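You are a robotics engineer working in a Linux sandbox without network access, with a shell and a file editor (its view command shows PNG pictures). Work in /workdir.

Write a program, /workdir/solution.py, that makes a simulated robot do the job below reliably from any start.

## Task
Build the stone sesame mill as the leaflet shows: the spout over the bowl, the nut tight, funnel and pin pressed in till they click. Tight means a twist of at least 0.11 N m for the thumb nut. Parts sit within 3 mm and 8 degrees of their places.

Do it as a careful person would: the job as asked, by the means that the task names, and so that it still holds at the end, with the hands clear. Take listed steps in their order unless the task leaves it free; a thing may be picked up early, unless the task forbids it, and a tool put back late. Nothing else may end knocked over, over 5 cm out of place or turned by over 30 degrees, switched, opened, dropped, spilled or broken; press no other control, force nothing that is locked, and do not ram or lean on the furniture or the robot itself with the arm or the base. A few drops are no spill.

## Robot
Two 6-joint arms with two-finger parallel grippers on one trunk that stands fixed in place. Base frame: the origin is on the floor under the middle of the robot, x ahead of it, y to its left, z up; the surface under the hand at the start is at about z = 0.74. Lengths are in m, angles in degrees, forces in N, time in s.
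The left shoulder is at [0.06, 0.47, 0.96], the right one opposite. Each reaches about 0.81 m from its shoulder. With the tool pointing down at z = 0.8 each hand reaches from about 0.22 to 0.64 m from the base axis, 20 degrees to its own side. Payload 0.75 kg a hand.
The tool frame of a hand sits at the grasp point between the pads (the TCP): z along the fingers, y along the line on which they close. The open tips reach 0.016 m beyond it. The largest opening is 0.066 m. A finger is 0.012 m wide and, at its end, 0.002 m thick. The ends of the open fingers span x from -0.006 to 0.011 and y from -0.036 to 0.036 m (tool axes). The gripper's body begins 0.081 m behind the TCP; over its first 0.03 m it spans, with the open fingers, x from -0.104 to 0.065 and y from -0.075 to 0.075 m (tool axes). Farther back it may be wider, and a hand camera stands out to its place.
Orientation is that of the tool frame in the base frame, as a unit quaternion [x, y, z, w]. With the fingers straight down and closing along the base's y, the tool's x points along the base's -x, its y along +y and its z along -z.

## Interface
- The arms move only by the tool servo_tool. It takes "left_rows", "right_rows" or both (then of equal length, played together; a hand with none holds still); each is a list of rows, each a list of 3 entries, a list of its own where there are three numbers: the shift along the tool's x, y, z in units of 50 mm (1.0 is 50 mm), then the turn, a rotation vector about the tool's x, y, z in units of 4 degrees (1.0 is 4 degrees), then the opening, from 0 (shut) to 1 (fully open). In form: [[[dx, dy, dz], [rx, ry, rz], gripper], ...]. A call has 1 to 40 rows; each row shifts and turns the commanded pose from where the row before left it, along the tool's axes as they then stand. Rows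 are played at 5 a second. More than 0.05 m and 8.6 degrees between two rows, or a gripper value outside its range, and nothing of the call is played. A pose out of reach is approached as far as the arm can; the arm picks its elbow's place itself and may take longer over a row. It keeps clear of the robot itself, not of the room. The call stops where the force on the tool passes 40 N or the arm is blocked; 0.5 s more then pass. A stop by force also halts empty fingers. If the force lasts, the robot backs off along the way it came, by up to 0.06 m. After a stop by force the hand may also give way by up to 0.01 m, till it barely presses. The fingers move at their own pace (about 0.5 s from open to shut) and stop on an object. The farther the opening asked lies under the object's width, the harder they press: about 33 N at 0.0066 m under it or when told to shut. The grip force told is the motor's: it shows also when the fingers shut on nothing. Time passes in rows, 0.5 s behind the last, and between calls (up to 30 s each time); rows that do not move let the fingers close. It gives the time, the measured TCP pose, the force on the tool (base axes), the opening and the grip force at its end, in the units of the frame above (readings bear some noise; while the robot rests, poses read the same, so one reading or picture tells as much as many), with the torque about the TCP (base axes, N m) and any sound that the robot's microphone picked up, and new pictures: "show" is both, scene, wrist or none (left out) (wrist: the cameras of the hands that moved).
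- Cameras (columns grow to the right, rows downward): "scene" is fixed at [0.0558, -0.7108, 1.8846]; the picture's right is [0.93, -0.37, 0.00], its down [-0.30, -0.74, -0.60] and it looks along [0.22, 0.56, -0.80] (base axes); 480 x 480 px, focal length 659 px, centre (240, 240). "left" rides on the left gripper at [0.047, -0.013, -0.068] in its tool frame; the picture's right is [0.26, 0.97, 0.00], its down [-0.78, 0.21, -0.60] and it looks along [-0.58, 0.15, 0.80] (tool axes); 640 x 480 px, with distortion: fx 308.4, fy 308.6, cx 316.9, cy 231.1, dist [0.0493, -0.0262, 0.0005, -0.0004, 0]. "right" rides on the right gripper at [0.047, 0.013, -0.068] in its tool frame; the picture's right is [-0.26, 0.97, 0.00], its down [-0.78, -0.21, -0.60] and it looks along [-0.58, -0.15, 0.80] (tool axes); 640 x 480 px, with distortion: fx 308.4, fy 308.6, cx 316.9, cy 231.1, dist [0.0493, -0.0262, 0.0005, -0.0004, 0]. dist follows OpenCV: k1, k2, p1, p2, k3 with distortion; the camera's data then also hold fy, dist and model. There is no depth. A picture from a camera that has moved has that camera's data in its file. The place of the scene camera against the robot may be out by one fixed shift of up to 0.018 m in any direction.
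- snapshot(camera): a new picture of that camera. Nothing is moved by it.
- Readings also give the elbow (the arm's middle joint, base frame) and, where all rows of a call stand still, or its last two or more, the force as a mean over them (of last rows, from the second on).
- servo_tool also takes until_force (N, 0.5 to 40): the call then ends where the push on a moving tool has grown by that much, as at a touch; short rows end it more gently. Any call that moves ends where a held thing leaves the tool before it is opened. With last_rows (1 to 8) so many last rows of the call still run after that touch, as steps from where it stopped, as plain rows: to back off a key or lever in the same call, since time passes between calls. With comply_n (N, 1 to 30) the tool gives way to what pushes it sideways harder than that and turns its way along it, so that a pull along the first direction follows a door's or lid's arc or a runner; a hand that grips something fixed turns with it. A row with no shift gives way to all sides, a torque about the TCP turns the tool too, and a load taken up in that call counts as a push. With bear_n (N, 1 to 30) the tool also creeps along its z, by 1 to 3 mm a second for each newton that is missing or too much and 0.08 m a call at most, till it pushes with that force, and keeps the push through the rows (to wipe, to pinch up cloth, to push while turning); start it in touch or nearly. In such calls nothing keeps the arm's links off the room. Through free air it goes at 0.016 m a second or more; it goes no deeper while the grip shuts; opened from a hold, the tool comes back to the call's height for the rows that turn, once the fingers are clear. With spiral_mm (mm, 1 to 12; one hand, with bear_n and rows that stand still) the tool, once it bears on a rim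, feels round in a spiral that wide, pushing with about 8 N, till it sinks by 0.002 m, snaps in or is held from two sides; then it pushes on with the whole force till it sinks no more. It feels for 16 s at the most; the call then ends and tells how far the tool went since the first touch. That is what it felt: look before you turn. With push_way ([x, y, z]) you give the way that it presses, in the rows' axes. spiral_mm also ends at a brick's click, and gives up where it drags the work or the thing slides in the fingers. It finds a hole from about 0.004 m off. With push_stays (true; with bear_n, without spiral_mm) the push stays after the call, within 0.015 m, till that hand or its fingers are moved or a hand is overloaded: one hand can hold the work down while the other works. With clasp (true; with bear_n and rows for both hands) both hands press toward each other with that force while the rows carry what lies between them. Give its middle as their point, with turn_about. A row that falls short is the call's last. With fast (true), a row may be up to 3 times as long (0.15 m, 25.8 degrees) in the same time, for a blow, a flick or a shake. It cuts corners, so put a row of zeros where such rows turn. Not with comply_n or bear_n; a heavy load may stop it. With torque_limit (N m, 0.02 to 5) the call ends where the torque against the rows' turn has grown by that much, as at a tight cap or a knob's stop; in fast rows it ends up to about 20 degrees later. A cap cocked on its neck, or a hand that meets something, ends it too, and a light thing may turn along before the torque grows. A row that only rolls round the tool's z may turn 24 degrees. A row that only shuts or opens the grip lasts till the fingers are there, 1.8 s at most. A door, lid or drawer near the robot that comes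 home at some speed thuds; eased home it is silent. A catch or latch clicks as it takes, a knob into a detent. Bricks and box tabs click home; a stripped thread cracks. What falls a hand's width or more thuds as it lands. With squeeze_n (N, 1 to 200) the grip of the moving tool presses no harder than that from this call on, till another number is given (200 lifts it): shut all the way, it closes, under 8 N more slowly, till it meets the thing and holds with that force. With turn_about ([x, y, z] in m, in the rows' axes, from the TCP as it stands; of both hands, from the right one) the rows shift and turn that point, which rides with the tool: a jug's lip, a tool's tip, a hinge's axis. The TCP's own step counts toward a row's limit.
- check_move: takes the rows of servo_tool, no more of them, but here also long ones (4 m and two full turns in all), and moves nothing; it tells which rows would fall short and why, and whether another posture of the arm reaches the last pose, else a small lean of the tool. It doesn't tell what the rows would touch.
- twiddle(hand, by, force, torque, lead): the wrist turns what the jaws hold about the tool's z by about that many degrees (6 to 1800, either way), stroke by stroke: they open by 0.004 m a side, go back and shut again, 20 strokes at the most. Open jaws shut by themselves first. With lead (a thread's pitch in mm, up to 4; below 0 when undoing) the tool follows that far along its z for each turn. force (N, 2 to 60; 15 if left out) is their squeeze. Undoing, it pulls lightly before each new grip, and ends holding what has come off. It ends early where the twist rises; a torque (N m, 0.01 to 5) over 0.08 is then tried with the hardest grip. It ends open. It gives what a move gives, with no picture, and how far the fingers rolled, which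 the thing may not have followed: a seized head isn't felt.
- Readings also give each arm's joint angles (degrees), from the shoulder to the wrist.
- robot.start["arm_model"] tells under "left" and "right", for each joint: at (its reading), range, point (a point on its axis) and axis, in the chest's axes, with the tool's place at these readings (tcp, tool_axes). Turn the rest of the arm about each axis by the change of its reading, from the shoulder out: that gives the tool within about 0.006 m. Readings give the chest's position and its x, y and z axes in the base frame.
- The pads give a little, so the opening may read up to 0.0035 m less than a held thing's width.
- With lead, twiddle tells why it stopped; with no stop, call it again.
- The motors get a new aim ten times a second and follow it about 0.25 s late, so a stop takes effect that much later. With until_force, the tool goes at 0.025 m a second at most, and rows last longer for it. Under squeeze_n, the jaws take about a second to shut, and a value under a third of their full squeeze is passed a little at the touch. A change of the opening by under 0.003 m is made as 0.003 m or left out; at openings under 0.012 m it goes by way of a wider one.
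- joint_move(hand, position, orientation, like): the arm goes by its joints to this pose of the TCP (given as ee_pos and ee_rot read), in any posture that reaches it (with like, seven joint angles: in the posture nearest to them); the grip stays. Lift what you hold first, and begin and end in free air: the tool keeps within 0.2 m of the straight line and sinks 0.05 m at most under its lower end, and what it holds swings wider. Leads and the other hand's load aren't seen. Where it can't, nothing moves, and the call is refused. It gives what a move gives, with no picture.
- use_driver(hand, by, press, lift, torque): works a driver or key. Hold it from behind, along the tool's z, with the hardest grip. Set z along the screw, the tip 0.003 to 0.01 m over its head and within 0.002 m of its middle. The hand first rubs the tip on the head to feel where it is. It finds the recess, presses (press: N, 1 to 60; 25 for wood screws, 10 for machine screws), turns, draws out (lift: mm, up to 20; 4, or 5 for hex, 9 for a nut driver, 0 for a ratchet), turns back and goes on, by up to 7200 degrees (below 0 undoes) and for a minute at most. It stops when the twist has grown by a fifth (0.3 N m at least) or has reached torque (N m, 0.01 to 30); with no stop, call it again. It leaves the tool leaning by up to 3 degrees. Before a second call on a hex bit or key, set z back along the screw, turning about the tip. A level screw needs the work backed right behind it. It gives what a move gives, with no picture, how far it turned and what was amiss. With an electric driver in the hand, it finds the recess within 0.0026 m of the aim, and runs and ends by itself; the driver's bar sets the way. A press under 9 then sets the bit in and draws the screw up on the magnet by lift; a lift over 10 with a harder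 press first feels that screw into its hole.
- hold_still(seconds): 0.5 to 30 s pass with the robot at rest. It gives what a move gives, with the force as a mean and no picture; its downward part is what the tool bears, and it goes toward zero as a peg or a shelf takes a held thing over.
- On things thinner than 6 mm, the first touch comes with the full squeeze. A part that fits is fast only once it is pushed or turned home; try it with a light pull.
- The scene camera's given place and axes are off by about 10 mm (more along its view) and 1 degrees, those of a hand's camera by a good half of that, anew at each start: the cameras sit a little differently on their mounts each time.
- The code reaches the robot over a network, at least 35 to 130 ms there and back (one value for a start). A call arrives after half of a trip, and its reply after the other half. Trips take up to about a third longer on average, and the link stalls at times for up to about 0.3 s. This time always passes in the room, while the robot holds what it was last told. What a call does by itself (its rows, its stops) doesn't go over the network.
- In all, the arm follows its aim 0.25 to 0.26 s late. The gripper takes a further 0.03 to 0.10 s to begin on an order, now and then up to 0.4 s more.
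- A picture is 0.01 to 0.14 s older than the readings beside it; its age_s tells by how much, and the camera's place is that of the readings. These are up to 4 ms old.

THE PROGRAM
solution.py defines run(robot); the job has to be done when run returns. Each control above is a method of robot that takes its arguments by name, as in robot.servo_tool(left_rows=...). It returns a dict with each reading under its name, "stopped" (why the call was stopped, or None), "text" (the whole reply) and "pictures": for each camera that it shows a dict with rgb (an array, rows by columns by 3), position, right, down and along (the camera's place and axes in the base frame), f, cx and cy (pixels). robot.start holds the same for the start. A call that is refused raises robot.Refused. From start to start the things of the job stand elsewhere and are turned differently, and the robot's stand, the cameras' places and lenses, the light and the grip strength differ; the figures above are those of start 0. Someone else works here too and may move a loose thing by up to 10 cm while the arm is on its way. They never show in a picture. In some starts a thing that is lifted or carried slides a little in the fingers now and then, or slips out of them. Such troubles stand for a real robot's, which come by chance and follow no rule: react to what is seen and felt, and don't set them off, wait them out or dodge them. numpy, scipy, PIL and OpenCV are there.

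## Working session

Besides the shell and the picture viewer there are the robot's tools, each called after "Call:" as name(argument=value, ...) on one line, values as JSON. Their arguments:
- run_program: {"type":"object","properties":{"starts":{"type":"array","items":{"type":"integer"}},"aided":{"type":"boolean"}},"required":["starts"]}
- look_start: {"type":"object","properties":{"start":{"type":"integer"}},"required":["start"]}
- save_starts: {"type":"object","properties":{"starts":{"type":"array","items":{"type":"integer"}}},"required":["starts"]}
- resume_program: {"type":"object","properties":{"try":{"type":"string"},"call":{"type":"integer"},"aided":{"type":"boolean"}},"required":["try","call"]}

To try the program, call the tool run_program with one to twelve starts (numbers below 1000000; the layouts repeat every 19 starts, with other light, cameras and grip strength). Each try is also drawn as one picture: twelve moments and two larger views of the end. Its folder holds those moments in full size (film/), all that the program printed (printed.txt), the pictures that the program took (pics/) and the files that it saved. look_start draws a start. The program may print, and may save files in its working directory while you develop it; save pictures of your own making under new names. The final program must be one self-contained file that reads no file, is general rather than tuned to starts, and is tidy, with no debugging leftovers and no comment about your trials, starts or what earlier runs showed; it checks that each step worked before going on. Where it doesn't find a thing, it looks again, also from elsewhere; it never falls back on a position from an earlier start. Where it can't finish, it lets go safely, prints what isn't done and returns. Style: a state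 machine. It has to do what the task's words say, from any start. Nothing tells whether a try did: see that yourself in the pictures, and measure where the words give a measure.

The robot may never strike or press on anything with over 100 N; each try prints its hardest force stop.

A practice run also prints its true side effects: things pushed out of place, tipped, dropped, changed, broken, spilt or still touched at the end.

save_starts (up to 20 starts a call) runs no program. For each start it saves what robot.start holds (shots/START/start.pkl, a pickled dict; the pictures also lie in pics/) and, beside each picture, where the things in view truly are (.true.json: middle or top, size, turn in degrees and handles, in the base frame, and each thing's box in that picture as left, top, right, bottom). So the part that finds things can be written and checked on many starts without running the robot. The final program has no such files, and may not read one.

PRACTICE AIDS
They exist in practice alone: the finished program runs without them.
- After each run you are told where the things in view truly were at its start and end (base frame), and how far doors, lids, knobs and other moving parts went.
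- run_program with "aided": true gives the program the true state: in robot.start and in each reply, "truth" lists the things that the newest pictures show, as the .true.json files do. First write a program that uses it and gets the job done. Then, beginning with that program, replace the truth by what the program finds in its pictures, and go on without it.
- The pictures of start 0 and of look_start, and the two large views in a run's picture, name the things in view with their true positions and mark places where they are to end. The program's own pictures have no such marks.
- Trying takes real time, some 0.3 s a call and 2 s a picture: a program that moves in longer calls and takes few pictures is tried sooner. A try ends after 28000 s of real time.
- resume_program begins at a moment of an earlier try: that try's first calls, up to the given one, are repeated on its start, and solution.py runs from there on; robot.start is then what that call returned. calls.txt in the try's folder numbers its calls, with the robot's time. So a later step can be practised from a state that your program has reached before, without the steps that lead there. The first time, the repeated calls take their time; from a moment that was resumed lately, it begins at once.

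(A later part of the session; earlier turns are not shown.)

```bash
cd /workdir; cat src/00_head.py src/20_arm.py src/42_parts.py src/55_scene.py w/dev.py; cat w/mk.sh w/e6.py w/e8.py
```

```text
"""Builds the stone sesame mill.

Lengths are in metres and angles in degrees. Poses are in the robot's base frame
unless a name says otherwise.
"""
import copy
import itertools
from dataclasses import dataclass, field, replace
from enum import Enum, auto
from functools import cached_property

import cv2
import numpy as np
from scipy import ndimage
from scipy.linalg import block_diag
from scipy.spatial.transform import Rotation

MM = 0.001
UP = np.array([0.0, 0.0, 1.0])


class Trouble(Exception):
    """A step did not go as planned; the state machine decides what follows."""


class Stopped(Trouble):
    """The robot ended a move early."""


# ---------------------------------------------------------------- one arm

FULL_OPENING = 0.066
CAMERA_PLACE = {"left": np.array([0.0475, -0.0126, -0.0678]), "right": np.array([0.0475, 0.0126, -0.0678])}
MIRROR = {"left": np.ones(6), "right": np.array([-1, 1, 1, -1, 1, -1])}
STIFFNESS = np.array([43.0, 265.0, 227.0, 10.5, 37.0, 10.4])  # N m per radian
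FRICTION = np.array([0.13, 0.65, 0.28, 0.12, 0.12, 0.10])  # how far a joint trails its aim


def camera_axes(picture):
    axes = np.array([picture["right"], picture["down"], picture["along"]]).T
    return Rotation.from_matrix(axes).as_matrix()


class Arm:
    """Moves one arm in true coordinates, making up for its soft joints and their friction.

    `errors` holds six joint offsets, the camera's shift (mm) and turn on its mount, and the shoulder's
    shift (mm). `q` is the joint vector read and `goal` the one wanted; `aim` is the one commanded,
    which lies beyond it by the `sag` learnt so far and by the friction on each joint's `way`.
    """

    def __init__(self, robot, side):
        self.robot, self.side = robot, side
        self.errors, self.sag, self.way = np.zeros(15), np.zeros(6), np.zeros(6)
        self.opening, self.load, self.clicks, self.adrift, self.cast = FULL_OPENING, 0.0, 0, True, None
        self.read(robot.start)
        self.aim = self.goal = self.q
        picture, tool = robot.start["pictures"][side], forward(side, self.q)
        self.mount = Pose(CAMERA_PLACE[side], tool.R.T @ camera_axes(picture))
        self.picture_shift = picture["position"] - tool.place(self.mount.p)

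    def read(self, reply):
        """The joint readings tell the tool's turn best, the tool's reading its place."""
        self.reply = reply
        angles = np.array(reply[self.side + "_joint angles"])[[0, 1, 3, 4, 5, 6]] * MIRROR[self.side] * MIRROR["right"]
        self.q = inverse(self.side, Pose(np.array(reply[self.side + "_ee_pos"]), forward(self.side, angles).R))
        self.width = reply[self.side + "_gripper_width"]
        self.clicks += "click" in reply["text"]

    def tool_at(self, q, errors=None):
        errors = self.errors if errors is None else errors
        return forward(self.side, q + errors[:6]).moved(errors[12:] * MM)

    def camera_mount(self, errors=None):
        errors = self.errors if errors is None else errors
        return Pose(self.mount.p + errors[6:9] * MM, turn(errors[9:12]) @ self.mount.R)

    def joints_for(self, pose):
        return inverse(self.side, pose.moved(-self.errors[12:] * MM)) - self.errors[:6]

    @property
    def pose(self):
        return self.tool_at(self.q)

    @property
    def lag(self):
        """How far the tool is from where it is wanted."""
        return self.pose.p - self.tool_at(self.goal).p

    def snapshot(self):
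        return View(self, self.robot.snapshot(camera=self.side)["pictures"][self.side])

    def between(self, start, end):
        """Joint vectors on the straight way in joint space, close enough together to be rows."""
        for count in itertools.count(1):
            postures = np.linspace(start, end, count + 1)
            poses = forward(self.side, postures)
            turns = turn_of(poses.R[:-1].swapaxes(1, 2) @ poses.R[1:])
            if np.linalg.norm(np.diff(poses.p, axis=0), axis=1).max() < 0.048 and np.linalg.norm(turns, axis=1).max() < 8.3:
                return list(postures[1:])

    def play(self, aims, **options):
        """Sends joint aims as rows. A stop leaves the commanded pose about where the arm is."""
        aims = [q for start, end in zip([self.aim] + aims, aims) for q in self.between(start, end)]
        for first in range(0, len(aims), 40):
            batch = aims[first:first + 40]
            poses = [forward(self.side, q) for q in [self.aim] + batch]
            steps = [a.inverse() @ b for a, b in zip(poses, poses[1:])]
            rows = [[(s.p / 0.05).tolist(), (turn_of(s.R) / 4).tolist(), self.opening / FULL_OPENING] for s in steps]
            self.read(self.robot.servo_tool(**{self.side + "_rows": rows}, **options))
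            self.aim = batch[-1]
            if self.reply["stopped"] or "out of reach" in self.reply["text"]:
                self.aim, self.goal, self.adrift = self.q, self.q, True
                self.learn(1.0)
                raise Stopped(f"the {self.side} arm was stopped: {self.reply['stopped'] or 'out of reach'}")

    def give(self, q, push=0.0, twist=0.0):
        """How far the joints yield while the tool bears its load, pushes down (N) and twists about the vertical (N m)."""
        return np.degrees(jacobian(self.side, q) @ [0, 0, self.load - push, 0, 0, twist] / STIFFNESS)

    def follow(self, postures, rest=1, push=0.0, twist=0.0, **options):
        """Leads the joints through the postures, then rests for some rows."""
        aims, last = [], self.goal
        for q in postures:
            moving = np.abs(q - last) > 0.035
            self.way, last = np.where(moving, np.sign(q - last), self.way), np.where(moving, q, last)
            aims.append(q + self.sag + self.way * FRICTION + self.give(q, push, twist))
        self.goal = postures[-1]
        self.play(aims + aims[-1:] * rest, **options)

    def learn(self, share=0.8):
        """Takes a share of what the joints miss their goal by as sag; only true in free air."""
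        self.sag += share * (self.aim - self.q - self.way * FRICTION - self.give(self.goal) - self.sag)

    def glide(self, pose, step=0.008, **options):
        """Moves the tool on a straight line."""
        start = self.tool_at(self.goal)
        count = int(max(np.linalg.norm(pose.p - start.p) / step, np.linalg.norm(turn_of(pose.R @ start.R.T)) / 4)) + 1
        self.follow([self.joints_for(start.toward(pose, (k + 1) / count)) for k in range(count)], **options)

    def relax(self, pose):
        """Aims at a pose close to the present one without reversing the joints' friction."""
        self.goal = self.joints_for(pose)
        self.follow([self.goal])

    def come_down(self, pose, tolerance):
        """Lowers the tool to a pose in free air. Joints at rest stick, so the aim is corrected on the way."""
        for attempt in range(4):
            if attempt:
                self.glide(pose.moved(0.026 * UP), rest=0)
            for height in (0.014, 0.0):
                self.glide(pose.moved(height * UP), step=0.004)
                self.learn(0.55)
                st(self, 'down %.0f' % (height * 1e3))  # DEV
            if np.hypot(*self.lag[:2]) < tolerance * (1 + attempt / 4) and abs(self.lag[2]) < (1.5 + attempt / 2) * MM:
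                return

    def grip(self, opening, squeeze=200.0):
        self.opening = float(np.clip(opening, 0.0, FULL_OPENING))
        self.play([self.aim] * 4, squeeze_n=squeeze)

    def anchor(self):
        """Makes the commanded pose known again after a stop has changed it."""
        pose = forward(self.side, self.aim)
        self.read(self.robot.joint_move(hand=self.side, position=pose.p.tolist(),
                                        orientation=Rotation.from_matrix(pose.R).as_quat().tolist()))
        self.sag, self.adrift = np.zeros(6), False


# ---------------------------------------------------------------- the mill's parts

def square(side, height):
    return rectangle(-side / 2, side / 2, side / 2, height)


def board(length, width, posts=()):
    """A board with round posts on it, each given by x, y, radius and top."""
    return Shape([], [(rectangle(-length / 2, length / 2, width / 2, 7.5), UP)]
                 + [(ring(radius, top, x) + [0, y, 0], UP) for x, y, radius, top in posts],
                 [(0, 0, length / 2, width / 2, 0, 8)] + [(x, y, 0, 0, radius, top) for x, y, radius, top in posts])


FITTINGS_BOARD = board(250, 270, [(-62, 32, 12, 18), (-62, 32, 6.2, 18), (12, 32, 12, 18), (12, 32, 6.2, 18),
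                                  (82, 32, 4.5, 22)])
STONE_BOARD = board(260, 270)
BASE = Shape([(0, 22), (37, 22), (33, 64.5), (31.5, 66), (6, 66), (6, 152), (4, 154), (4, 171), (3, 172), (0, 172)],
             [(rectangle(-79.5, 149.5, 74.5, 21), UP), (ring(26, 24, 110), UP)]
             + [([(x, y, 66), (x, y, 104)], (x, y, 0)) for x in (-7, 7) for y in (-7, 7)],
             [(35, 0, 115, 75, 0, 22), (0, 0, 7, 7, 0, 104)])
BOWL = Shape([(0, 0), (21.7, 0), (29, 33.6), (28.8, 34), (26, 34), (19.5, 3), (0, 3)])
PAN = Shape([(0, 0), (62, 0), (70, 16.5), (69.8, 17), (66.5, 17), (58, 4), (19.8, 4), (19.8, 14), (0, 14)],
            [(square(14.4, 14), UP), (rectangle(72, 98, 13, 12.2)[:2], UP), (rectangle(72, 98, 13, 12.2)[2:4], UP)],
            [(82, 0, 16, 13, 0, 13)], notch=12)
BED = Shape([(0, 0), (49.7, 0), (49.7, 23), (48.7, 24), (15.1, 24), (15.1, 35.4), (14.5, 36), (0, 36)],
            [(square(14.8, 36), UP)])
RUNNER = Shape([(6.4, 0), (50, 0), (50, 26.4), (48.3, 28.1), (20, 28.1), (20, 41.4), (19.4, 42), (6.4, 42)],
               [(ring(6.2, 28.1, x, 12), UP) for x in (-36, 36)])
COLLAR = Shape([(6.5, 0), (12.6, 0), (13, 0.4), (13, 11.6), (12.6, 12), (6.5, 12)])
NUT = Shape([(4.3, 0), (9, 0), (9, 4.2), (14, 4.2), (15, 5.2), (15, 14.8), (13.8, 16), (4.3, 16)])
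FUNNEL = Shape([(0, 0), (4.4, 0), (5.65, 2.5), (5.65, 11.8), (8.7, 11.8), (8.7, 13.4), (16.55, 31.4), (16.7, 43.7), (0, 43.7)],
               [(ring(15.6, 43.7), UP)])
PIN = Shape([(0, 0), (4.6, 0), (5.8, 1.5), (5.8, 12), (9, 12), (9, 16), (5, 16), (5, 53), (3, 56), (0, 56)])
GRIP = Shape([(0, 0), (9.7, 0), (11.2, 21), (11, 41.8), (7.8, 46), (0, 46)])


@dataclass(frozen=True, eq=False)
class Kind:
    """What is known of a thing beforehand.

    `tone` is the mean and spread of its log red/green, green/blue and brightness against the table's;
    `tilts` are the angles at which its axis may rest; `period` is the turn that leaves it looking alike.
    """
    name: str
    shape: Shape
    tone: tuple
    tilts: tuple = (0,)
    period: int = 0


TABLE_TOP = 0.74
TABLE_TONE = ((0.0, 0.0, -0.05), (0.03, 0.03, 0.25))
WOOD_TONE = ((0.18, 0.14, -0.42), (0.04, 0.04, 0.2))
STONE_TONE = ((0.03, 0.03, -0.2), (0.025, 0.025, 0.3))

base = Kind("base", BASE, ((0.01, -0.04, -0.68), (0.03, 0.03, 0.25)), period=360)
fittings_board = Kind("fittings board", FITTINGS_BOARD, WOOD_TONE, period=360)
stone_board = Kind("millstone board", STONE_BOARD, WOOD_TONE, period=180)
bowl = Kind("bowl", BOWL, ((-0.02, 0.02, -0.05), (0.03, 0.03, 0.4)), (0, 16))
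pan = Kind("catch pan", PAN, ((0.43, 0.23, -0.65), (0.11, 0.11, 0.4)), (0, 5), 360)
bed = Kind("furrowed stone", BED, STONE_TONE, (0, 7), 90)
runner = Kind("runner stone", RUNNER, STONE_TONE, (0, 7), 180)
collar = Kind("brass collar", COLLAR, ((0.27, 0.9, -0.75), (0.1, 0.3, 0.5)), (0, 25, 48, 90))
nut = Kind("thumb nut", NUT, ((0.0, -0.03, -0.8), (0.035, 0.035, 0.35)), (0, 22, 45, 90, 180))
funnel = Kind("funnel", FUNNEL, ((0.57, 0.58, -0.85), (0.22, 0.2, 0.65)), (71, 55, 0, 180))
pin = Kind("handle pin", PIN, ((0.06, 0.04, -0.3), (0.05, 0.05, 0.5)), (96, 80, 0))
grip = Kind("wooden grip", GRIP, ((0.38, 0.41, -0.4), (0.055, 0.08, 0.35)), (0, 90))

FIXED = (base, fittings_board, stone_board)
LOOSE = (pan, runner, bed, bowl, funnel, grip, collar, nut, pin)


# ---------------------------------------------------------------- what stands where

LEAFLET_SLOPE, LEAFLET_WIDTH, COLUMN_RADIUS = 1.73, 0.43, 0.09


def disc(radius):
    return cv2.getStructuringElement(cv2.MORPH_ELLIPSE, (2 * round(radius / CELL) + 1,) * 2)


class Scene:
    """The poses of the things, the extent of the table and the height of whatever else stands about."""

    def __init__(self):
        self.poses = {}
        self.spots = area_spots(CELL, TABLE_TOP)
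        self.table = np.ones(self.spots.shape[:2], bool)
        self.clutter = np.zeros(self.spots.shape[:2], np.float32)

    @property
    def boards(self):
        return {kind: self.poses[kind] for kind in (fittings_board, stone_board) if kind in self.poses}

    def supposing(self, kind, pose):
        """A copy of the scene with one thing put elsewhere, or left out."""
        other = copy.copy(self)
        other.poses = {k: p for k, p in {**self.poses, kind: pose}.items() if p is not None}
        return other

    def ground(self, points):
        """The height of the table or the board under each point."""
        tops = [np.where(on_slab(kind, pose, points), pose.p[2] + 8 * MM, 0.0) for kind, pose in self.boards.items()]
        return np.max(tops + [np.full(points.shape[:-1], self.level)], 0)

    @property
    def level(self):
        return np.median([self.poses[kind].p[2] for kind in FIXED if kind in self.poses] or [TABLE_TOP])

    def hover(self, kind, pose):
        """How far a part's lowest point is above the ground."""
        points = pose.place(kind.shape.points)
        return (points[:, 2] - self.ground(points)).min()

    def distances(self, point):
        return np.linalg.norm(self.spots[..., :2] - point[:2], axis=-1)

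    def map_table(self, mosaic):
        """The table is the hull of the largest stretch of plain grey."""
        plain = (mosaic.chance(TABLE_TONE, {}) > 0.5) & (np.hypot(*mosaic.edges) < 0.3)
        labels, _ = ndimage.label(cv2.morphologyEx(np.uint8(plain), cv2.MORPH_OPEN, disc(4 * MM)))
        sizes = np.bincount(labels.ravel())[1:]
        cells = np.argwhere(np.isin(labels, 1 + np.flatnonzero(sizes > 0.15 * sizes.max())))
        hull = cv2.fillConvexPoly(np.zeros(plain.shape, np.uint8), cv2.convexHull(np.int32(cells[:, ::-1])), 1)
        self.table = cv2.dilate(hull, disc(6 * MM)) > 0

    def map_clutter(self, marks):
        """Raises a slope under each leaflet that the surface marks show, and a wall beside the table."""
        beside = (cv2.dilate(np.uint8(self.table), disc(15 * MM)) == 0) & (self.spots[..., 0] > 0.3)
        self.clutter = np.where(beside, 0.81, 0.0)
        marks = marks[(marks[:, 2] > 0.8) & (marks[:, 2] < 1.05) & (marks[:, 0] > 0.5) & (marks[:, 0] < 1.0)]
        marks = marks[np.linalg.norm((marks - self.poses[base].p)[:, :2], axis=1) > 0.06]
        while len(marks) >= 12:
            frames = about_z(np.arange(-40.0, 41.0))
            feet = frames[:, :2, 0] @ marks[:, :2].T - (marks[:, 2] - TABLE_TOP) / LEAFLET_SLOPE
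            votes = np.array([(np.abs(row[:, None] - row) < 4 * MM).sum(1) for row in feet])
            best, mark = np.unravel_index(votes.argmax(), votes.shape)
            if votes.max() < 12:
                break
            across = (marks @ frames[best])[:, 1]
            on_sheet = across[np.abs(feet[best] - feet[best, mark]) < 4 * MM]
            first, last = np.percentile(on_sheet[np.abs(on_sheet - np.median(on_sheet)) < 0.3], [2, 98])
            low, high = min(last - LEAFLET_WIDTH, first) - 0.02, max(first + LEAFLET_WIDTH, last) + 0.02
            depth, side, _ = np.moveaxis(self.spots @ frames[best], -1, 0)
            slope = TABLE_TOP + np.minimum(LEAFLET_SLOPE * (depth - feet[best, mark] + 3 * MM), 0.3)
            self.clutter = np.maximum(self.clutter, slope * (side > low) * (side < high))
            marks = marks[(across < first - 0.08) | (across > last + 0.08)]

    def gaps(self, points):
        """Distances from points to the nearest obstacle, up to some centimetres."""
        gaps = np.minimum(points[:, 2] - self.level, 0.5 * (points[:, 2] - self.clutter[cells_of(points)]))
        for shoulder in SHOULDER.values():
            gaps = np.minimum(gaps, np.hypot(*(points - shoulder)[:, :2].T) - COLUMN_RADIUS)
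        for kind, pose in self.poses.items():
            size = np.hypot(kind.shape.extent, kind.shape.height / 2) + 0.025
            top = max(pose.p[2], pose.place([0, 0, kind.shape.height])[2]) + 0.05
            near = np.flatnonzero(points[:, 2] < top)
            near = near[(np.abs(points[near, :2] - middle_of(kind, pose)[:2]) < size).all(1)]
            gaps[near] = np.minimum(gaps[near], kind.shape.gap(pose.local(points[near])))
        return gaps

    def clearance(self, poses, cloud):
        """For each of a stack of poses, the room left round a cloud of points (x, y, z, margin) that rides on it."""
        points = poses.place(cloud[:, :3])
        return (self.gaps(points.reshape(-1, 3)).reshape(points.shape[:2]) - cloud[:, 3]).min(1)

    def room_for(self, kind):
        """The cells in which the middle of a thing may lie, given where the others are."""
        allowed = self.table & (self.clutter < TABLE_TOP + 0.015)
        for other, pose in self.poses.items():
            if other is not kind and other in FIXED and (kind in FIXED or other is base):
                allowed &= ~on_slab(other, pose, self.spots, 0.05 if kind in FIXED else 0.0)
            elif other is not kind and other in LOOSE and kind in LOOSE:
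                allowed &= self.distances(middle_of(other, pose)) > other.shape.radius + 0.5 * kind.shape.radius
        return allowed

    def free_spots(self, kind):
        """Places on flat ground with room for a part, the roomiest and handiest first."""
        ground = self.ground(self.spots)
        taken = self.supposing(kind, None).gaps(np.dstack([self.spots[..., :2], ground + 6 * MM]).reshape(-1, 3)) < 2 * MM
        room = ndimage.distance_transform_edt(np.pad(self.table & ~taken.reshape(ground.shape), 1))[1:-1, 1:-1] * CELL
        step = ndimage.distance_transform_edt(ndimage.morphological_gradient(ground, 3) < 4 * MM) * CELL
        size = max(kind.shape.radius, kind.shape.height / 2)
        foot = size if kind.tilts[0] else kind.shape.outline[1, 0]
        merit = np.minimum(room - size, 0.06) - 0.1 * self.distances(self.poses[base].p) - (step < foot + 5 * MM)
        spots = []
        while len(spots) < 5 and merit.max() > -0.025:
            spots.append(self.spots[np.unravel_index(merit.argmax(), merit.shape)])
            merit[self.distances(spots[-1]) < 0.08] = -1
        return spots


import pickle, time, os, json
np.set_printoptions(precision=4, suppress=True, linewidth=170)
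def plog(*a):
    with open('log.txt','a') as f: print(*a,file=f)
TRUTH={}
class Tap:
    "counts calls and keeps the truth"
    def __init__(s,robot):
        s.r=robot; s.start=robot.start; s.Refused=robot.Refused; s.n=0; s.note(robot.start); s.pics=[]
    def note(s,rep):
        for t in rep.get('truth',[]) or []: TRUTH[t['name']]=t
    def __getattr__(s,name):
        f=getattr(s.r,name)
        def call(**kw):
            rep=f(**kw); s.n+=1; s.note(rep)
            t=rep.get('text','')
            odd=[l for l in t.split('\n') if not l.startswith(('left_','right_','chest','time','taken')) and 'joints allow' not in l and 'stops so far' not in l]
            if odd or rep.get('stopped'): plog('   call',s.n,name,odd or rep.get('stopped'))
            return rep
        return call
def strip(arm):
    a=object.__new__(Arm); a.__dict__.update({k:v for k,v in arm.__dict__.items() if k not in('robot','reply')}); return a
def dumpviews(name,arms,views,**extra):
    A={a.side:{k:v for k,v in a.__dict__.items() if k not in('robot','reply','mount')}|{'mount':(a.mount.p,a.mount.R)} for a in arms}
    V=[dict(side=v.arm.side,K=v.K,rgb=cv2.imencode('.png',v.rgb)[1],q=v.q,width=v.width) for v in views]
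    pickle.dump(dict(arms=A,views=V,truth=dict(TRUTH),**extra),open(name,'wb'))
def loadviews(name):
    D=pickle.load(open(name,'rb')); arms={}
    for s,d in D['arms'].items():
        a=object.__new__(Arm); a.load=0; a.__dict__.update(d); a.mount=Pose(*d['mount']); arms[s]=a
    V=[]
    for d in D['views']:
        v=object.__new__(View); v.arm=arms[d['side']]; v.K=d['K']; v.rgb=cv2.imdecode(d['rgb'],1); v.q=d['q']; v.width=d['width']; V.append(v)
    return arms,V,D

T0=time.time(); KEEP=[]; HERE='/workdir/w/'
TN={bowl:'sesame bowl',pan:'catch pan',bed:'furrowed millstone',runner:'runner stone',collar:'brass collar',nut:'thumb nut',funnel:'copper funnel',pin:'handle pin',grip:'wooden grip'}
KINDS={k.name:k for k in FIXED+LOOSE}
def st(arm,tag): plog('     ',tag,'lag',(arm.lag*1e3).round(1),'dq',(arm.q-arm.goal).round(2),'F',arm.reply[arm.side+'_force'],'M',arm.reply[arm.side+'_moment'],'w %.1f'%(arm.width*1e3),'n',arm.robot.n)
def truth_rel(W,kinds):
    if 'truth' not in W.robot.start: return
    W.robot.snapshot(camera='scene')
    if 'mill base' not in TRUTH: plog('   no base in truth'); return
    b=TRUTH['mill base']; B=upright(np.array(b['centre'])-about_z(b['yaw'])[:,0]*.035-[0,0,.086],b['yaw'])
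    plog('   TRUTH base',b['centre'],b['yaw'],b['tilt'],*['| %s %s yaw %.0f tilt %d'%(n,(B.local(t['centre'])*1e3).round(0),wrapped(t['yaw']-b['yaw']),t['tilt']) for n,t in TRUTH.items() if n in [TN[k] for k in kinds]])
class Pk(pickle.Pickler):
    def persistent_id(s,o):
        if isinstance(o,Kind): return ('kind',o.name)
        if isinstance(o,Tap): return ('robot',)
        if isinstance(o,type) and o.__name__ in ('Pose','Arm','Scene','Planner','Move','Builder','View','Fit'): return ('class',o.__name__)
class Un(pickle.Unpickler):
    robot=None
    def persistent_load(s,i): return KINDS[i[1]] if i[0]=='kind' else s.robot if i[0]=='robot' else globals()[i[1]]
def light(W):
    for a in W.arms: a.reply={k:v for k,v in a.reply.items() if k!='pictures'}
def checkpoint(W,state):
    if state.name in ('CHOOSE','TIGHTEN','ENTER','PRESS','FINISH','RECOVER','PLAN'):
        light(W); os.makedirs('ck',exist_ok=True)
        import gzip
        with gzip.open('ck/%d_%s_%s.pkl'%(W.robot.n,state.name,W.kind.name.split()[0] if W.kind else ''),'wb',1) as f:
            spots=W.scene.spots; W.scene.spots=None; Pk(f).dump((W,state.name,W.robot.n)); W.scene.spots=spots
def restore(path,robot=None):
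    import gzip
    u=Un(gzip.open(path,'rb')); u.robot=robot; W,name,n=u.load(); W.scene.spots=area_spots(CELL,TABLE_TOP)
    if robot: robot.n=n
    return W,State[name]
def dumpkeep(W):
    views=list({id(v):v for _,_,vs in KEEP for v in vs}.values())
    dumpviews('v.pkl',W.arms,views,keep=[(k.name,(p.p,p.R),[[id(x) for x in views].index(id(v)) for v in vs]) for k,p,vs in KEEP])
def sideviews(W):
    kind,arm=W.kind,W.move.arm
    if kind not in (nut,funnel,pin,grip): return
    ob=W.partner(arm); sg=1 if ob.side=='right' else -1; vs=[]; part=arm.pose@W.move.held; W.scene.poses[kind]=part
    for tl in W.planner.vantages(ob,part.p,.2,[(10*sg,45),(-35*sg,45)]):
        W.go(ob,ob.joints_for(tl)); vs.append(ob.snapshot())
    W.park(ob); plog('   expected off',((part.p-W.move.goal.p)*1e3).round(1))
    W.refit(kind,vs,freedom(1.5,1.5,1,1),1); W.refit(SEATS[kind].on,vs,freedom(1,1,.2,.5),1)
def devrun(robot):
    robot=Tap(robot); path=open(HERE+'resume.txt').read().strip()
    W,state=restore(path,robot) if path else (Builder(robot),State.SURVEY)
    try: W.run(state)
    finally: dumpkeep(W)
#!/bin/bash
cat "$@" > /workdir/solution.py
def dev_overtighten(W,arm,run,pose):
    plog('   ',arm.reply['text'][:600].replace('\n',' / '))
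    W.robot.snapshot(camera=arm.side); plog('   ',TRUTH.get('thumb nut'))
run=devrun
def tr(W,name=None):
    W.robot.snapshot(camera=W.move.arm.side); t=TRUTH[name or TN[W.kind]]; return '%s tilt %s %s'%(t['centre'],t['tilt'],t['foot_top_z'])
def xpress(self):
    arm=self.move.arm; plog(tr(self))
    if self.kind is pin:
        c=arm.clicks; arm.relax(self.above(self.height()-1*MM))
        for push in (3,6,8,10,12,14,16,18,21,24):
            arm.follow([arm.goal],push=push,rest=2); st(arm,'push %d h %.1f '%(push,self.height()*1e3)+tr(self))
            if arm.clicks>c: break
            if arm.lag[2]<-3*MM: arm.relax(self.above(self.height()-1*MM))
    return State.RELEASE
oldverify=Builder.verify
def xverify(W):
    if W.kind is not funnel: return oldverify(W)
    plog(tr(W)); arm=W.move.arm=W.arms[0]; seat=W.seat(funnel); W.scene.poses[funnel]=seat
    views=W.look(arm,middle_of(funnel,seat),.12,[(-35,30),(35,30)])
    fit=W.refit(funnel,views,freedom(1.5,3,.5,1),2)
    top=fit.pose.place([0,0,.0437]); R=leaning(bearing(top-SHOULDER['left']),14); c=arm.clicks
    R=leaning(bearing(seat.R[:,0]),14)
    tool=lambda h: Pose(top+h*UP-R@[.003,0,.004],R)
    arm.opening=.044; W.travel(arm,arm.joints_for(tool(.04))); plog(arm.goal); arm.come_down(tool(-.001),1.0*MM)
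    arm.grip(0,200)
    for push in (3,6,8,10,12,14,16,18,20):
        arm.follow([arm.goal],push=push,rest=2); st(arm,'push %d '%push+tr(W))
        if arm.clicks>c or arm.lag[2]<-3*MM: break
    arm.relax(arm.pose); arm.grip(.044); arm.glide(tool(.04)); plog(tr(W))
    if arm.clicks==c:
        R=leaning(bearing(top-SHOULDER['left']),12)
        tool=lambda h: Pose(top+h*UP-R@[.0033,0,-.002],R)
        arm.opening=0; W.travel(arm,arm.joints_for(tool(.05))); plog(arm.goal); arm.come_down(tool(.004),1.0*MM); arm.glide(tool(-.001),step=.002)
        for push in (3,6,8,10,12,14,16,18,21,24,27):
            arm.follow([arm.goal],push=push,rest=2); st(arm,'wedge %d '%push+tr(W))
            if arm.clicks>c: break
        arm.glide(tool(.05)); plog(tr(W))
    return oldverify(W)
Builder.press=xpress; Builder.verify=xverify
def run(robot):
    robot=Tap(robot)
    W,state=restore('/workdir/runs/020_start3/ck/603_RECOVER_thumb.pkl',robot); W.alignments=0
    W.let_go(W.move.arm); W.built.append(nut); W.scene.poses[nut]=W.seat(nut)
    SEATS[funnel]=replace(SEATS[funnel],x=36); SEATS[pin]=replace(SEATS[pin],x=-36)
    robot.snapshot(camera='scene'); t=TRUTH['handle pin']; plog(t)
    c=np.array(t['centre']); W.scene.poses[pin]=resting(pin,about_z(0)@about_y(t['tilt']),c[0]+.002,c[1]+.002)
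    try: W.run(State.CHOOSE)
    finally: dumpkeep(W)
```

```bash
cd /workdir; cat src/50_find.py src/45_fit.py src/30_view.py
```

```text
# ---------------------------------------------------------------- finding things on the table

AREA_CORNER, AREA_SIZE, CELL = np.array([0.17, -0.72]), np.array([0.64, 1.44]), 2 * MM


def area_spots(cell, height):
    axes = (AREA_CORNER[k] + cell * np.arange(round(AREA_SIZE[k] / cell)) for k in (0, 1))
    return np.stack(np.meshgrid(*axes, height, indexing="ij"), -1)[:, :, 0]


def cells_of(points):
    cells = np.round((np.asarray(points)[..., :2] - AREA_CORNER) / CELL)
    return tuple(np.moveaxis(np.clip(cells, 0, np.round(AREA_SIZE / CELL) - 1).astype(int), -1, 0))


def on_slab(kind, pose, points, margin=0.0):
    """Which points lie over the rectangle of a board or of the base."""
    corners, local = kind.shape.wires[:4, 0, :2], pose.local(points)[..., :2]
    return ((local > corners.min(0) - margin) & (local < corners.max(0) + margin)).all(-1)


def log_tones(rgb):
    red, green, blue = np.moveaxis(np.log(np.asarray(rgb, np.float32) + 4), -1, 0)
    return np.stack([red - green, green - blue, (red + green + blue) / 3], -1)


def table_tones(view):
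    """Tones at a grid of spots on the table's plane that the view shows."""
    local = view.camera.local(area_spots(8 * MM, TABLE_TOP)[10:64, 15:150].reshape(-1, 3))
    pixels = view.pixels(local)
    return log_tones(sample(view.rgb, pixels[None])[0][view.shows(pixels) & (local[:, 2] > 0.05)])


def colour_cast(views):
    """A camera's tone of the grey table, which is the brightest and least brown large surface."""
    tones = np.vstack([table_tones(view) for view in views])
    plain = tones @ [-3, -3, 1]
    return np.median(tones[plain > np.percentile(plain, 65)], 0)


def white_of(view):
    tones, cast = table_tones(view), view.arm.cast
    grey = tones[np.abs(tones[:, :2] - cast[:2]).max(1) < 0.05, 2]
    return np.r_[cast[:2], np.percentile(grey, 60) if len(grey) > 60 else cast[2]].astype(np.float32)


def tone_density(tones, tone):
    mean, spread = np.float32(tone)
    return (1 + (((tones - mean) / spread) ** 2).sum(-1) / 5) ** -4 / spread.prod()


class Mosaic:
    """Several views laid on one level plane: their tones, and the edges on which they agree."""

    def __init__(self, views, level, cell):
        self.cell, self.spots = cell, area_spots(cell, level).astype(np.float32)
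        size = self.spots.shape[:2]
        total, self.tones = np.zeros(size, np.float32), np.zeros((*size, 3), np.float32)
        self.edges = np.zeros((2, *size), np.float32)
        for view in views:
            camera = view.camera
            local = (self.spots - np.float32(camera.p)) @ np.float32(camera.R)
            pixels = view.pixels(local)
            shown = cv2.erode(np.uint8(view.shows(pixels) & (local[..., 2] > 0.05)), np.ones((5, 5), np.uint8))
            weight = shown * np.float32((camera.p[2] - level) ** 2 / np.einsum("ijk,ijk->ij", local, local)) ** 2
            tones = log_tones(sample(cv2.GaussianBlur(view.rgb, (0, 0), 400 * cell), pixels)) - white_of(view)
            dx, dy = (cv2.Sobel(tones, -1, *order, scale=0.25) for order in ((0, 1), (1, 0)))
            xx, yy, xy = (np.einsum("ijk,ijk->ij", a, b) for a, b in ((dx, dx), (dy, dy), (dx, dy)))
            self.edges += weight * np.array([xx - yy, 2 * xy]) / (xx + yy + 0.1 ** 2)
            self.tones += weight[..., None] * tones
            total += weight
        self.seen = total > 0.05
        self.edges /= total + 0.05
        self.tones /= total[..., None] + 1e-6

    def chance(self, tone, boards):
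        """How likely each cell has this tone rather than that of the ground there or of some coloured part."""
        wood = np.full(self.seen.shape, 0.0 if boards else 0.5, np.float32)
        for kind, pose in boards.items():
            wood += 0.5 * on_slab(kind, pose, self.spots, 5 * MM) + 0.5 * on_slab(kind, pose, self.spots, -5 * MM)
        rivals = [(wood + 0.02, WOOD_TONE), (np.abs(1.02 - wood), TABLE_TONE)]
        rivals += [(0.5, kind.tone) for kind in (pan, collar, funnel, grip)]
        own = tone_density(self.tones, tone)
        rest = sum(share * tone_density(self.tones, other) for share, other in rivals if other is not tone)
        return np.float32(own / (own + rest + 2) * self.seen)

    def match(self, chance, points, tangents):
        """For every cell: how well edges and tone there fit a thing with this outline from above."""
        half = int(np.abs(points[:, :2]).max() / self.cell) + 2
        cells = np.round(points[:, :2] / self.cell).astype(np.int32) + half
        doubled = 2 * np.arctan2(tangents[:, 0], -tangents[:, 1])
        agreement = 0
        for edges, part in zip(self.edges, (np.cos(doubled), np.sin(doubled))):
            kernel = np.zeros((2 * half + 1,) * 2, np.float32)
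            np.add.at(kernel, tuple(cells.T), part / (len(cells) + 20))
            agreement = agreement + cv2.filter2D(edges, -1, kernel, borderType=cv2.BORDER_CONSTANT)
        inside = cv2.fillConvexPoly(np.zeros_like(kernel), cv2.convexHull(cells[:, ::-1].copy()), 1)
        tone = cv2.filter2D(chance, -1, inside / inside.sum(), borderType=cv2.BORDER_CONSTANT)
        return np.maximum(agreement + 0.05, 0) * tone


def resting(kind, rotation, x, y):
    """The pose of a thing that is turned so and rests, on table or board, with its middle over x, y."""
    (r, z), axis = kind.shape.outline.T, rotation[:, 2]
    lowest = (z * axis[2] - r * np.hypot(axis[0], axis[1])).min() if kind in LOOSE else 4 * MM
    foot = np.array([x, y, 0]) - axis * [1, 1, 0] * kind.shape.height / 2
    return Pose(foot + UP * (TABLE_TOP + 4 * MM - lowest), rotation)


def attitudes(kind, tilts):
    if kind in FIXED:
        return [about_z(yaw) for yaw in range(0, kind.period, 4)]
    return [about_z(heading) @ about_y(tilt) for tilt in tilts
            for heading in range(0, 360, 360 if tilt % 180 == 0 else 60 if tilt < 50 else 20)]


def middle_of(kind, pose):
    return pose.place([0, 0, kind.shape.height / 2])


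def showing(views, point, most):
    """The views that show a point from nearest."""
    local = [(view, view.camera.local(point)) for view in views]
    near = [(np.linalg.norm(p), n) for n, (view, p) in enumerate(local) if p[2] > 0.03 and view.shows(view.pixels(p))]
    return [views[n] for distance, n in sorted(near)[:most] if distance < 0.5]


def fit_resting(kind, guess, sights, others=()):
    """Fits a loose thing about where a guess puts its middle, trying the ways in which it may rest there."""
    def attempt(pose, sights, searches):
        level = abs(pose.axis[2]) > 0.9995
        tilt = 0.5 if level else min(9.0, 0.2 / kind.shape.radius)
        fit = fit_shape(kind.shape, pose, sights, freedom(3, 3.5, tilt, 2 if kind.period else tilt), others, searches)
        return replace(fit, support=fit.support * (1.0 if level or kind.tilts[0] else 0.9))

    x, y, _ = middle_of(kind, guess)
    poses = [resting(kind, rotation, x, y) for rotation in attitudes(kind, kind.tilts)]
    rough = sorted((attempt(pose, sights[:2], 1) for pose in poses), key=lambda fit: -fit.support)
    best = max((attempt(pose, sights, 2) for pose in [guess, poses[0]] + [fit.pose for fit in rough[:3]]),
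               key=lambda fit: fit.support)
    if kind.period:
        return attempt(best_spin(kind.shape, best.pose, sights, kind.period, others), sights, 1)
    return best


class Finder:
    """Looks for things in a set of views. `boards` holds the poses of the boards as far as they are known."""

    def __init__(self, views, boards):
        self.views, self.boards, self.mosaics = views, boards, {}

    def mosaic(self, level, cell):
        level = round(level / 0.008 - 0.5) * 0.008 + 0.004
        if (level, cell) not in self.mosaics:
            self.mosaics[level, cell] = Mosaic(self.views, level, cell)
        return self.mosaics[level, cell]

    def guesses(self, kind, allowed):
        """The likeliest poses of a thing with their scores, at places apart from each other."""
        cell = CELL if kind in LOOSE and kind.shape.radius < 0.04 else 2 * CELL
        rotations = attitudes(kind, [tilt for tilt in kind.tilts if tilt == 0 or 60 < tilt < 100])
        best, which, chances = 0, 0, {}
        for number, rotation in enumerate(rotations):
            pose = resting(kind, rotation, 0, 0)
            points, tangents, _ = kind.shape.edges(pose.local([0, 0.001, 1.1]), cell)
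            points, tangents = pose.place(points), tangents @ rotation.T
            mosaic = self.mosaic(np.median(points[:, 2]), cell)
            if mosaic not in chances:
                chances[mosaic] = mosaic.chance(kind.tone, {} if kind in FIXED else self.boards)
            score = mosaic.match(chances[mosaic], points, tangents)
            best, which = np.maximum(best, score), np.where(score > best, number, which)
        best = best * allowed[cells_of(mosaic.spots)]
        peaks = np.argwhere((best == ndimage.maximum_filter(best, int(0.04 / cell))) & (best > max(0.02, 0.5 * best.max())))
        peaks = sorted(map(tuple, peaks), key=lambda peak: -best[peak])[:3]
        return [(resting(kind, rotations[which[peak]], *mosaic.spots[peak][:2]), best[peak]) for peak in peaks]

    def settle(self, kind, guess):
        if kind in LOOSE:
            return fit_resting(kind, guess, in_room(showing(self.views, middle_of(kind, guess), 4)))
        fits = [fit_shape(kind.shape, guess @ upright([0, 0, 0], yaw), in_room(self.views), freedom(4, 2, 0.2, 2))
                for yaw in ([0] if kind is base else range(0, kind.period, 90))]
        return max(fits, key=lambda fit: fit.support)

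    def find(self, kind, allowed):
        """The fit of a thing whose middle lies in the allowed cells of the area, or None."""
        fits = [(self.settle(kind, guess), score) for guess, score in self.guesses(kind, allowed)]
        self.log[:] = [(middle_of(kind, f.pose).round(3).tolist(), round(float(s), 3), round(float(f.support), 2), round(float(f.support * s ** 0.5), 3)) for f, s in fits]  # DEV
        fits = [(fit.support * score ** 0.5, fit) for fit, score in fits]
        merit, fit = max(fits, key=lambda entry: entry[0], default=(0.0, None))
        return fit if merit > 0.05 else None

    log = []  # DEV


# ---------------------------------------------------------------- fitting a shape to pictures

OPPONENTS = np.array([[0.12, 0.21, 0.06], [0.6, -0.6, 0.0], [0.25, 0.25, -0.5]]).T


@dataclass
class Fit:
    pose: Pose
    support: float
    count: int
    covariance: np.ndarray


def freedom(shift, lift, tilt, spin, axis=UP):
    """Columns of likely shifts (mm) and turns (degrees): across and along an axis, and about it."""
    frame = swing(UP, axis)
    return block_diag(frame * np.array([shift, shift, lift]) * MM, frame * np.radians([tilt, tilt, spin]))


def nudged(pose, pivot, change):
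    return pose.turned(turn(np.degrees(change[3:])), pivot).moved(change[:3])


def edge_strips(shape, pose, view, camera, reach, others=(), only_wires=False):
    """For each visible piece of edge: the contrast across it at offsets of up to `reach` pixels,
    and how far it moves, in pixels, as the shape shifts and turns about its middle."""
    middle = pose.place([0, 0, shape.height / 2])
    scale = np.linalg.norm(camera.p - middle) / view.K[0, 0]
    points, tangents, wired = shape.edges(pose.local(camera.p), max(6 * scale, shape.radius / 20, shape.wire_length / 100))
    points, tangents = pose.place(points), tangents @ pose.R.T
    local = camera.local(points)
    pixels = view.pixels(local)
    along = (view.pixels(camera.local(points + 0.2 * scale * tangents)) - pixels) / 0.2
    keep = view.shows(pixels) & (local[:, 2] > 0.02) & (np.linalg.norm(along, axis=1) > 0.3) & (wired | (not only_wires))
    for other, place in others:
        keep[keep] = ~other.hides(place.local(points[keep]), place.local(camera.p))
    if not keep.any():
        return np.zeros((0, 2 * reach + 1)), np.zeros((0, 6))
    points, local, pixels, along = points[keep], local[keep], pixels[keep], unit(along[keep])
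    across = np.c_[-along[:, 1], along[:, 0]]
    line = pixels[:, None] + np.arange(-reach - 1, reach + 2)[:, None] * across[:, None]
    strip = sample(view.rgb, line[:, :, None] + np.array([-2.4, -1.2, 0, 1.2, 2.4])[:, None] * along[:, None, None])
    strip = strip.mean(2) @ OPPONENTS
    contrast = np.linalg.norm(strip[:, 2:] - strip[:, :-2], axis=2) * view.shows(line[:, 1:-1])
    gain = across * view.K.diagonal()[:2] / local[:, 2:]
    by_shift = np.c_[gain, -(gain * local[:, :2]).sum(1) / local[:, 2]] @ camera.R.T
    return contrast, np.c_[by_shift, np.cross(points - middle, by_shift)]


def gather_strips(shape, pose, sights, reach, others=(), only_wires=False):
    strips = [edge_strips(shape, pose, view, camera, reach, others, only_wires) for view, camera in sights]
    return np.vstack([np.zeros((0, 2 * reach + 1))] + [s[0] for s in strips]), np.vstack([np.zeros((0, 6))] + [s[1] for s in strips])


def edge_likeness(contrast):
    """Near 1 on the ridge of a clear edge, near 0 on plain or evenly grainy ground."""
    usual = np.median(contrast, axis=1, keepdims=True)
    ridge = contrast / (ndimage.maximum_filter1d(contrast, 5, axis=1) + 1e-6)
    return ridge ** 2 * contrast ** 2 / (contrast ** 2 + (2.5 + 1.5 * usual) ** 2)


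def search_step(likeness, slopes, random):
    """The change, in units of the allowed spread, that brings most of the pieces onto edges."""
    reach, rows = likeness.shape[1] // 2, np.arange(len(likeness))
    tries = random.normal(size=(500, slopes.shape[1])) * random.uniform(0.2, 1.3, (500, 1))
    tries[0] = 0
    for blur in (2.0, 1.5, 1.2, 0.9, 0.7, 0.5):
        table = np.pad(ndimage.gaussian_filter1d(likeness, blur, axis=1, mode="constant"), ((0, 0), (1, 1)))
        table /= np.percentile(table.max(1), 80) + 1e-6
        columns = np.clip(tries @ slopes.T + reach + 1.5, 0, 2 * reach + 2).astype(int)
        merit = table[rows, columns].mean(1) - 0.006 * (tries ** 2).sum(1)
        best = tries[np.argsort(-merit)[:24]]
        jitter = np.linalg.cholesky(np.linalg.inv(slopes.T @ slopes / len(slopes) / (0.5 * blur) ** 2
                                                  + 6 * np.eye(slopes.shape[1])))
        tries = np.vstack([best, np.repeat(best, 8, 0) + random.normal(size=(192, len(jitter))) @ jitter.T])
    return best[0]


def nearest_ridge(contrast, reach):
    """Offset of the strongest edge within `reach` pixels of each piece, and how clear it is."""
    centre, rows = contrast.shape[1] // 2, np.arange(len(contrast))
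    offsets = np.arange(-reach, reach + 1)
    peak = centre + offsets[(contrast[:, centre + offsets] * np.exp(-0.5 * (offsets / reach) ** 2)).argmax(1)]
    before, at, after = (contrast[rows, peak + k] for k in (-1, 0, 1))
    offset = peak - centre + np.clip(0.5 * (after - before) / np.maximum(2 * at - before - after, 1e-6), -0.5, 0.5)
    return offset, edge_likeness(contrast)[rows, peak] * (at >= np.maximum(before, after))


def fit_shape(shape, guess, sights, spread, others=(), searches=2):
    """Moves a shape from a guess, by about `spread`, till its edges lie on those in the pictures.

    `sights` pairs each view with its camera's pose in the frame of the guess.
    """
    random = np.random.default_rng(0)
    pose, gone = guess, np.zeros(spread.shape[1])
    for stage in range(searches + (2 if searches == 1 else 3)):
        contrast, slopes = gather_strips(shape, pose, sights, 16 if stage < searches else 6, others)
        if len(contrast) < 8:
            return Fit(guess, 0.0, 0, spread @ spread.T)
        slopes = slopes @ spread
        if stage < searches:
            some = random.permutation(len(slopes))[:400]
            step = 0.5 ** stage * search_step(edge_likeness(contrast[some]), 0.5 ** stage * slopes[some], random)
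        else:
            offset, clear = nearest_ridge(contrast, 2)
            step = np.zeros_like(gone)
            for _ in range(5):
                weight = clear / (1 + ((offset - slopes @ step) / 0.7) ** 2) * min(1.0, 40 / len(clear)) / 0.5 ** 2
                normal = slopes.T @ (weight[:, None] * slopes) + np.eye(len(gone))
                step = np.linalg.solve(normal, slopes.T @ (weight * offset) - gone)
        gone = gone + step
        pose = nudged(pose, pose.place([0, 0, shape.height / 2]), spread @ step)
    support = np.mean(clear * np.exp(-0.5 * ((offset - slopes @ step) / 0.8) ** 2))
    return Fit(pose, support, len(clear), spread @ np.linalg.inv(normal) @ spread.T)


def best_spin(shape, pose, sights, period, others=()):
    """Turns a shape about its axis to where its wires lie best on edges."""
    def merit(angle):
        contrast, _ = gather_strips(shape, pose @ upright([0, 0, 0], angle), sights, 6, others, only_wires=True)
        return np.minimum(contrast[:, 5:8].max(1), 25).sum() / (len(contrast) + 5)

    return pose @ upright([0, 0, 0], max(np.arange(0, period, 4.0), key=merit))


def in_room(views):
    return [(view, view.camera) for view in views]


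# ---------------------------------------------------------------- pictures

# Cross-sections of one finger in mm: tool z, least and greatest x, inner and outer y from the pad's face.
FINGER = np.array([[16.5, -2.5, 9, 0, 2.5], [0, -7, 13.5, 0.5, 10], [-20, -13, 19.5, 2, 22],
                   [-40, -19, 26, 3, 42], [-50, -22, 31, 4, 52], [-62, -26, 30, 5, 52]])


def finger_corners(width, depths):
    """Corners of both fingers' cross-sections at the given tool z (mm): finger, depth, corner, xyz."""
    x0, x1, y0, y1 = (np.interp(-depths, -FINGER[:, 0], column) for column in FINGER[:, 1:].T)
    corners = [(x0, y0), (x1, y0), (x0, y1), (x1 - 0.1 * (y1 - y0), y1)]
    one = np.stack([np.c_[x, y, depths] for x, y in corners], 1) * MM + [0, width / 2, 0]
    return np.stack([one, one * [1, -1, 1]])


class View:
    """A hand camera's picture with the lens distortion removed, and where it was taken."""

    def __init__(self, arm, picture):
        self.arm, self.width = arm, arm.width
        self.K = np.array([[picture["f"], 0, picture["cx"] - 0.5], [0, picture["fy"], picture["cy"] - 0.5], [0, 0, 1]])
        maps = cv2.initUndistortRectifyMap(self.K, np.array(picture["dist"]), None, self.K,
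                                           picture["rgb"].shape[1::-1], cv2.CV_32FC1)
        self.rgb = cv2.remap(np.ascontiguousarray(picture["rgb"]), *maps, cv2.INTER_CUBIC,
                             borderMode=cv2.BORDER_REPLICATE)
        given = Pose(picture["position"] - arm.picture_shift, camera_axes(picture))
        self.q = inverse(arm.side, given @ arm.mount.inverse())

    @property
    def tool(self):
        return self.arm.tool_at(self.q)

    @property
    def camera(self):
        return self.tool @ self.arm.camera_mount()

    def pixels(self, in_camera):
        depth = np.maximum(in_camera[..., 2:], 0.005)
        return in_camera[..., :2] / depth * self.K.diagonal()[:2] + self.K[:2, 2]

    def project(self, points):
        return self.pixels(self.camera.local(points))

    def finger_mask(self, margin):
        mask = np.zeros(self.rgb.shape[:2], np.uint8)
        depths = np.linspace(FINGER[0, 0], FINGER[-1, 0], 17)
        for finger in self.pixels(self.arm.camera_mount().local(finger_corners(self.width, depths))):
            for near, far in zip(finger, finger[1:]):
                cv2.fillConvexPoly(mask, cv2.convexHull(np.round(np.vstack([near, far])).astype(np.int32)), 1)
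        return cv2.dilate(mask, np.ones((2 * margin + 1,) * 2, np.uint8)) > 0

    @cached_property
    def clear(self):
        """Pixels that show the room rather than the fingers or the rim left by the lens correction."""
        return np.pad(~self.finger_mask(3)[8:-8, 10:-10], ((8, 8), (10, 10)))

    @cached_property
    def features(self):
        """Rays at unit depth and descriptors of the surface marks in the picture."""
        grey = cv2.cvtColor(self.rgb, cv2.COLOR_RGB2GRAY).astype(np.float32)
        detail = grey - cv2.GaussianBlur(grey, (0, 0), 12)
        even = detail / (np.sqrt(cv2.GaussianBlur(detail ** 2, (0, 0), 12)) + 6)
        sift = cv2.SIFT_create(1200, contrastThreshold=0.025, enable_precise_upscale=True)
        free = np.pad(~self.finger_mask(22)[12:-12, 12:-12], 12).astype(np.uint8)
        spots, descriptors = sift.detectAndCompute(np.clip(128 + 50 * even, 0, 255).astype(np.uint8), free)
        if not spots:
            return np.zeros((0, 2)), None
        rays = (np.array([spot.pt for spot in spots]) - self.K[:2, 2]) / self.K.diagonal()[:2]
        return rays, np.sqrt(descriptors / descriptors.sum(1, keepdims=True))

    def shows(self, pixels):
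        column, row = np.moveaxis(np.clip(np.round(pixels), 0, np.array(self.rgb.shape[1::-1]) - 1).astype(int), -1, 0)
        return self.clear[row, column]


def sample(image, pixels):
    """Bilinear samples of an image at an array of pixel positions with at least two leading axes."""
    flat = pixels.reshape(len(pixels), -1, 2).astype(np.float32)
    values = cv2.remap(image, flat, None, cv2.INTER_LINEAR, borderMode=cv2.BORDER_REPLICATE)
    return values.reshape(pixels.shape[:-1] + image.shape[2:])
```

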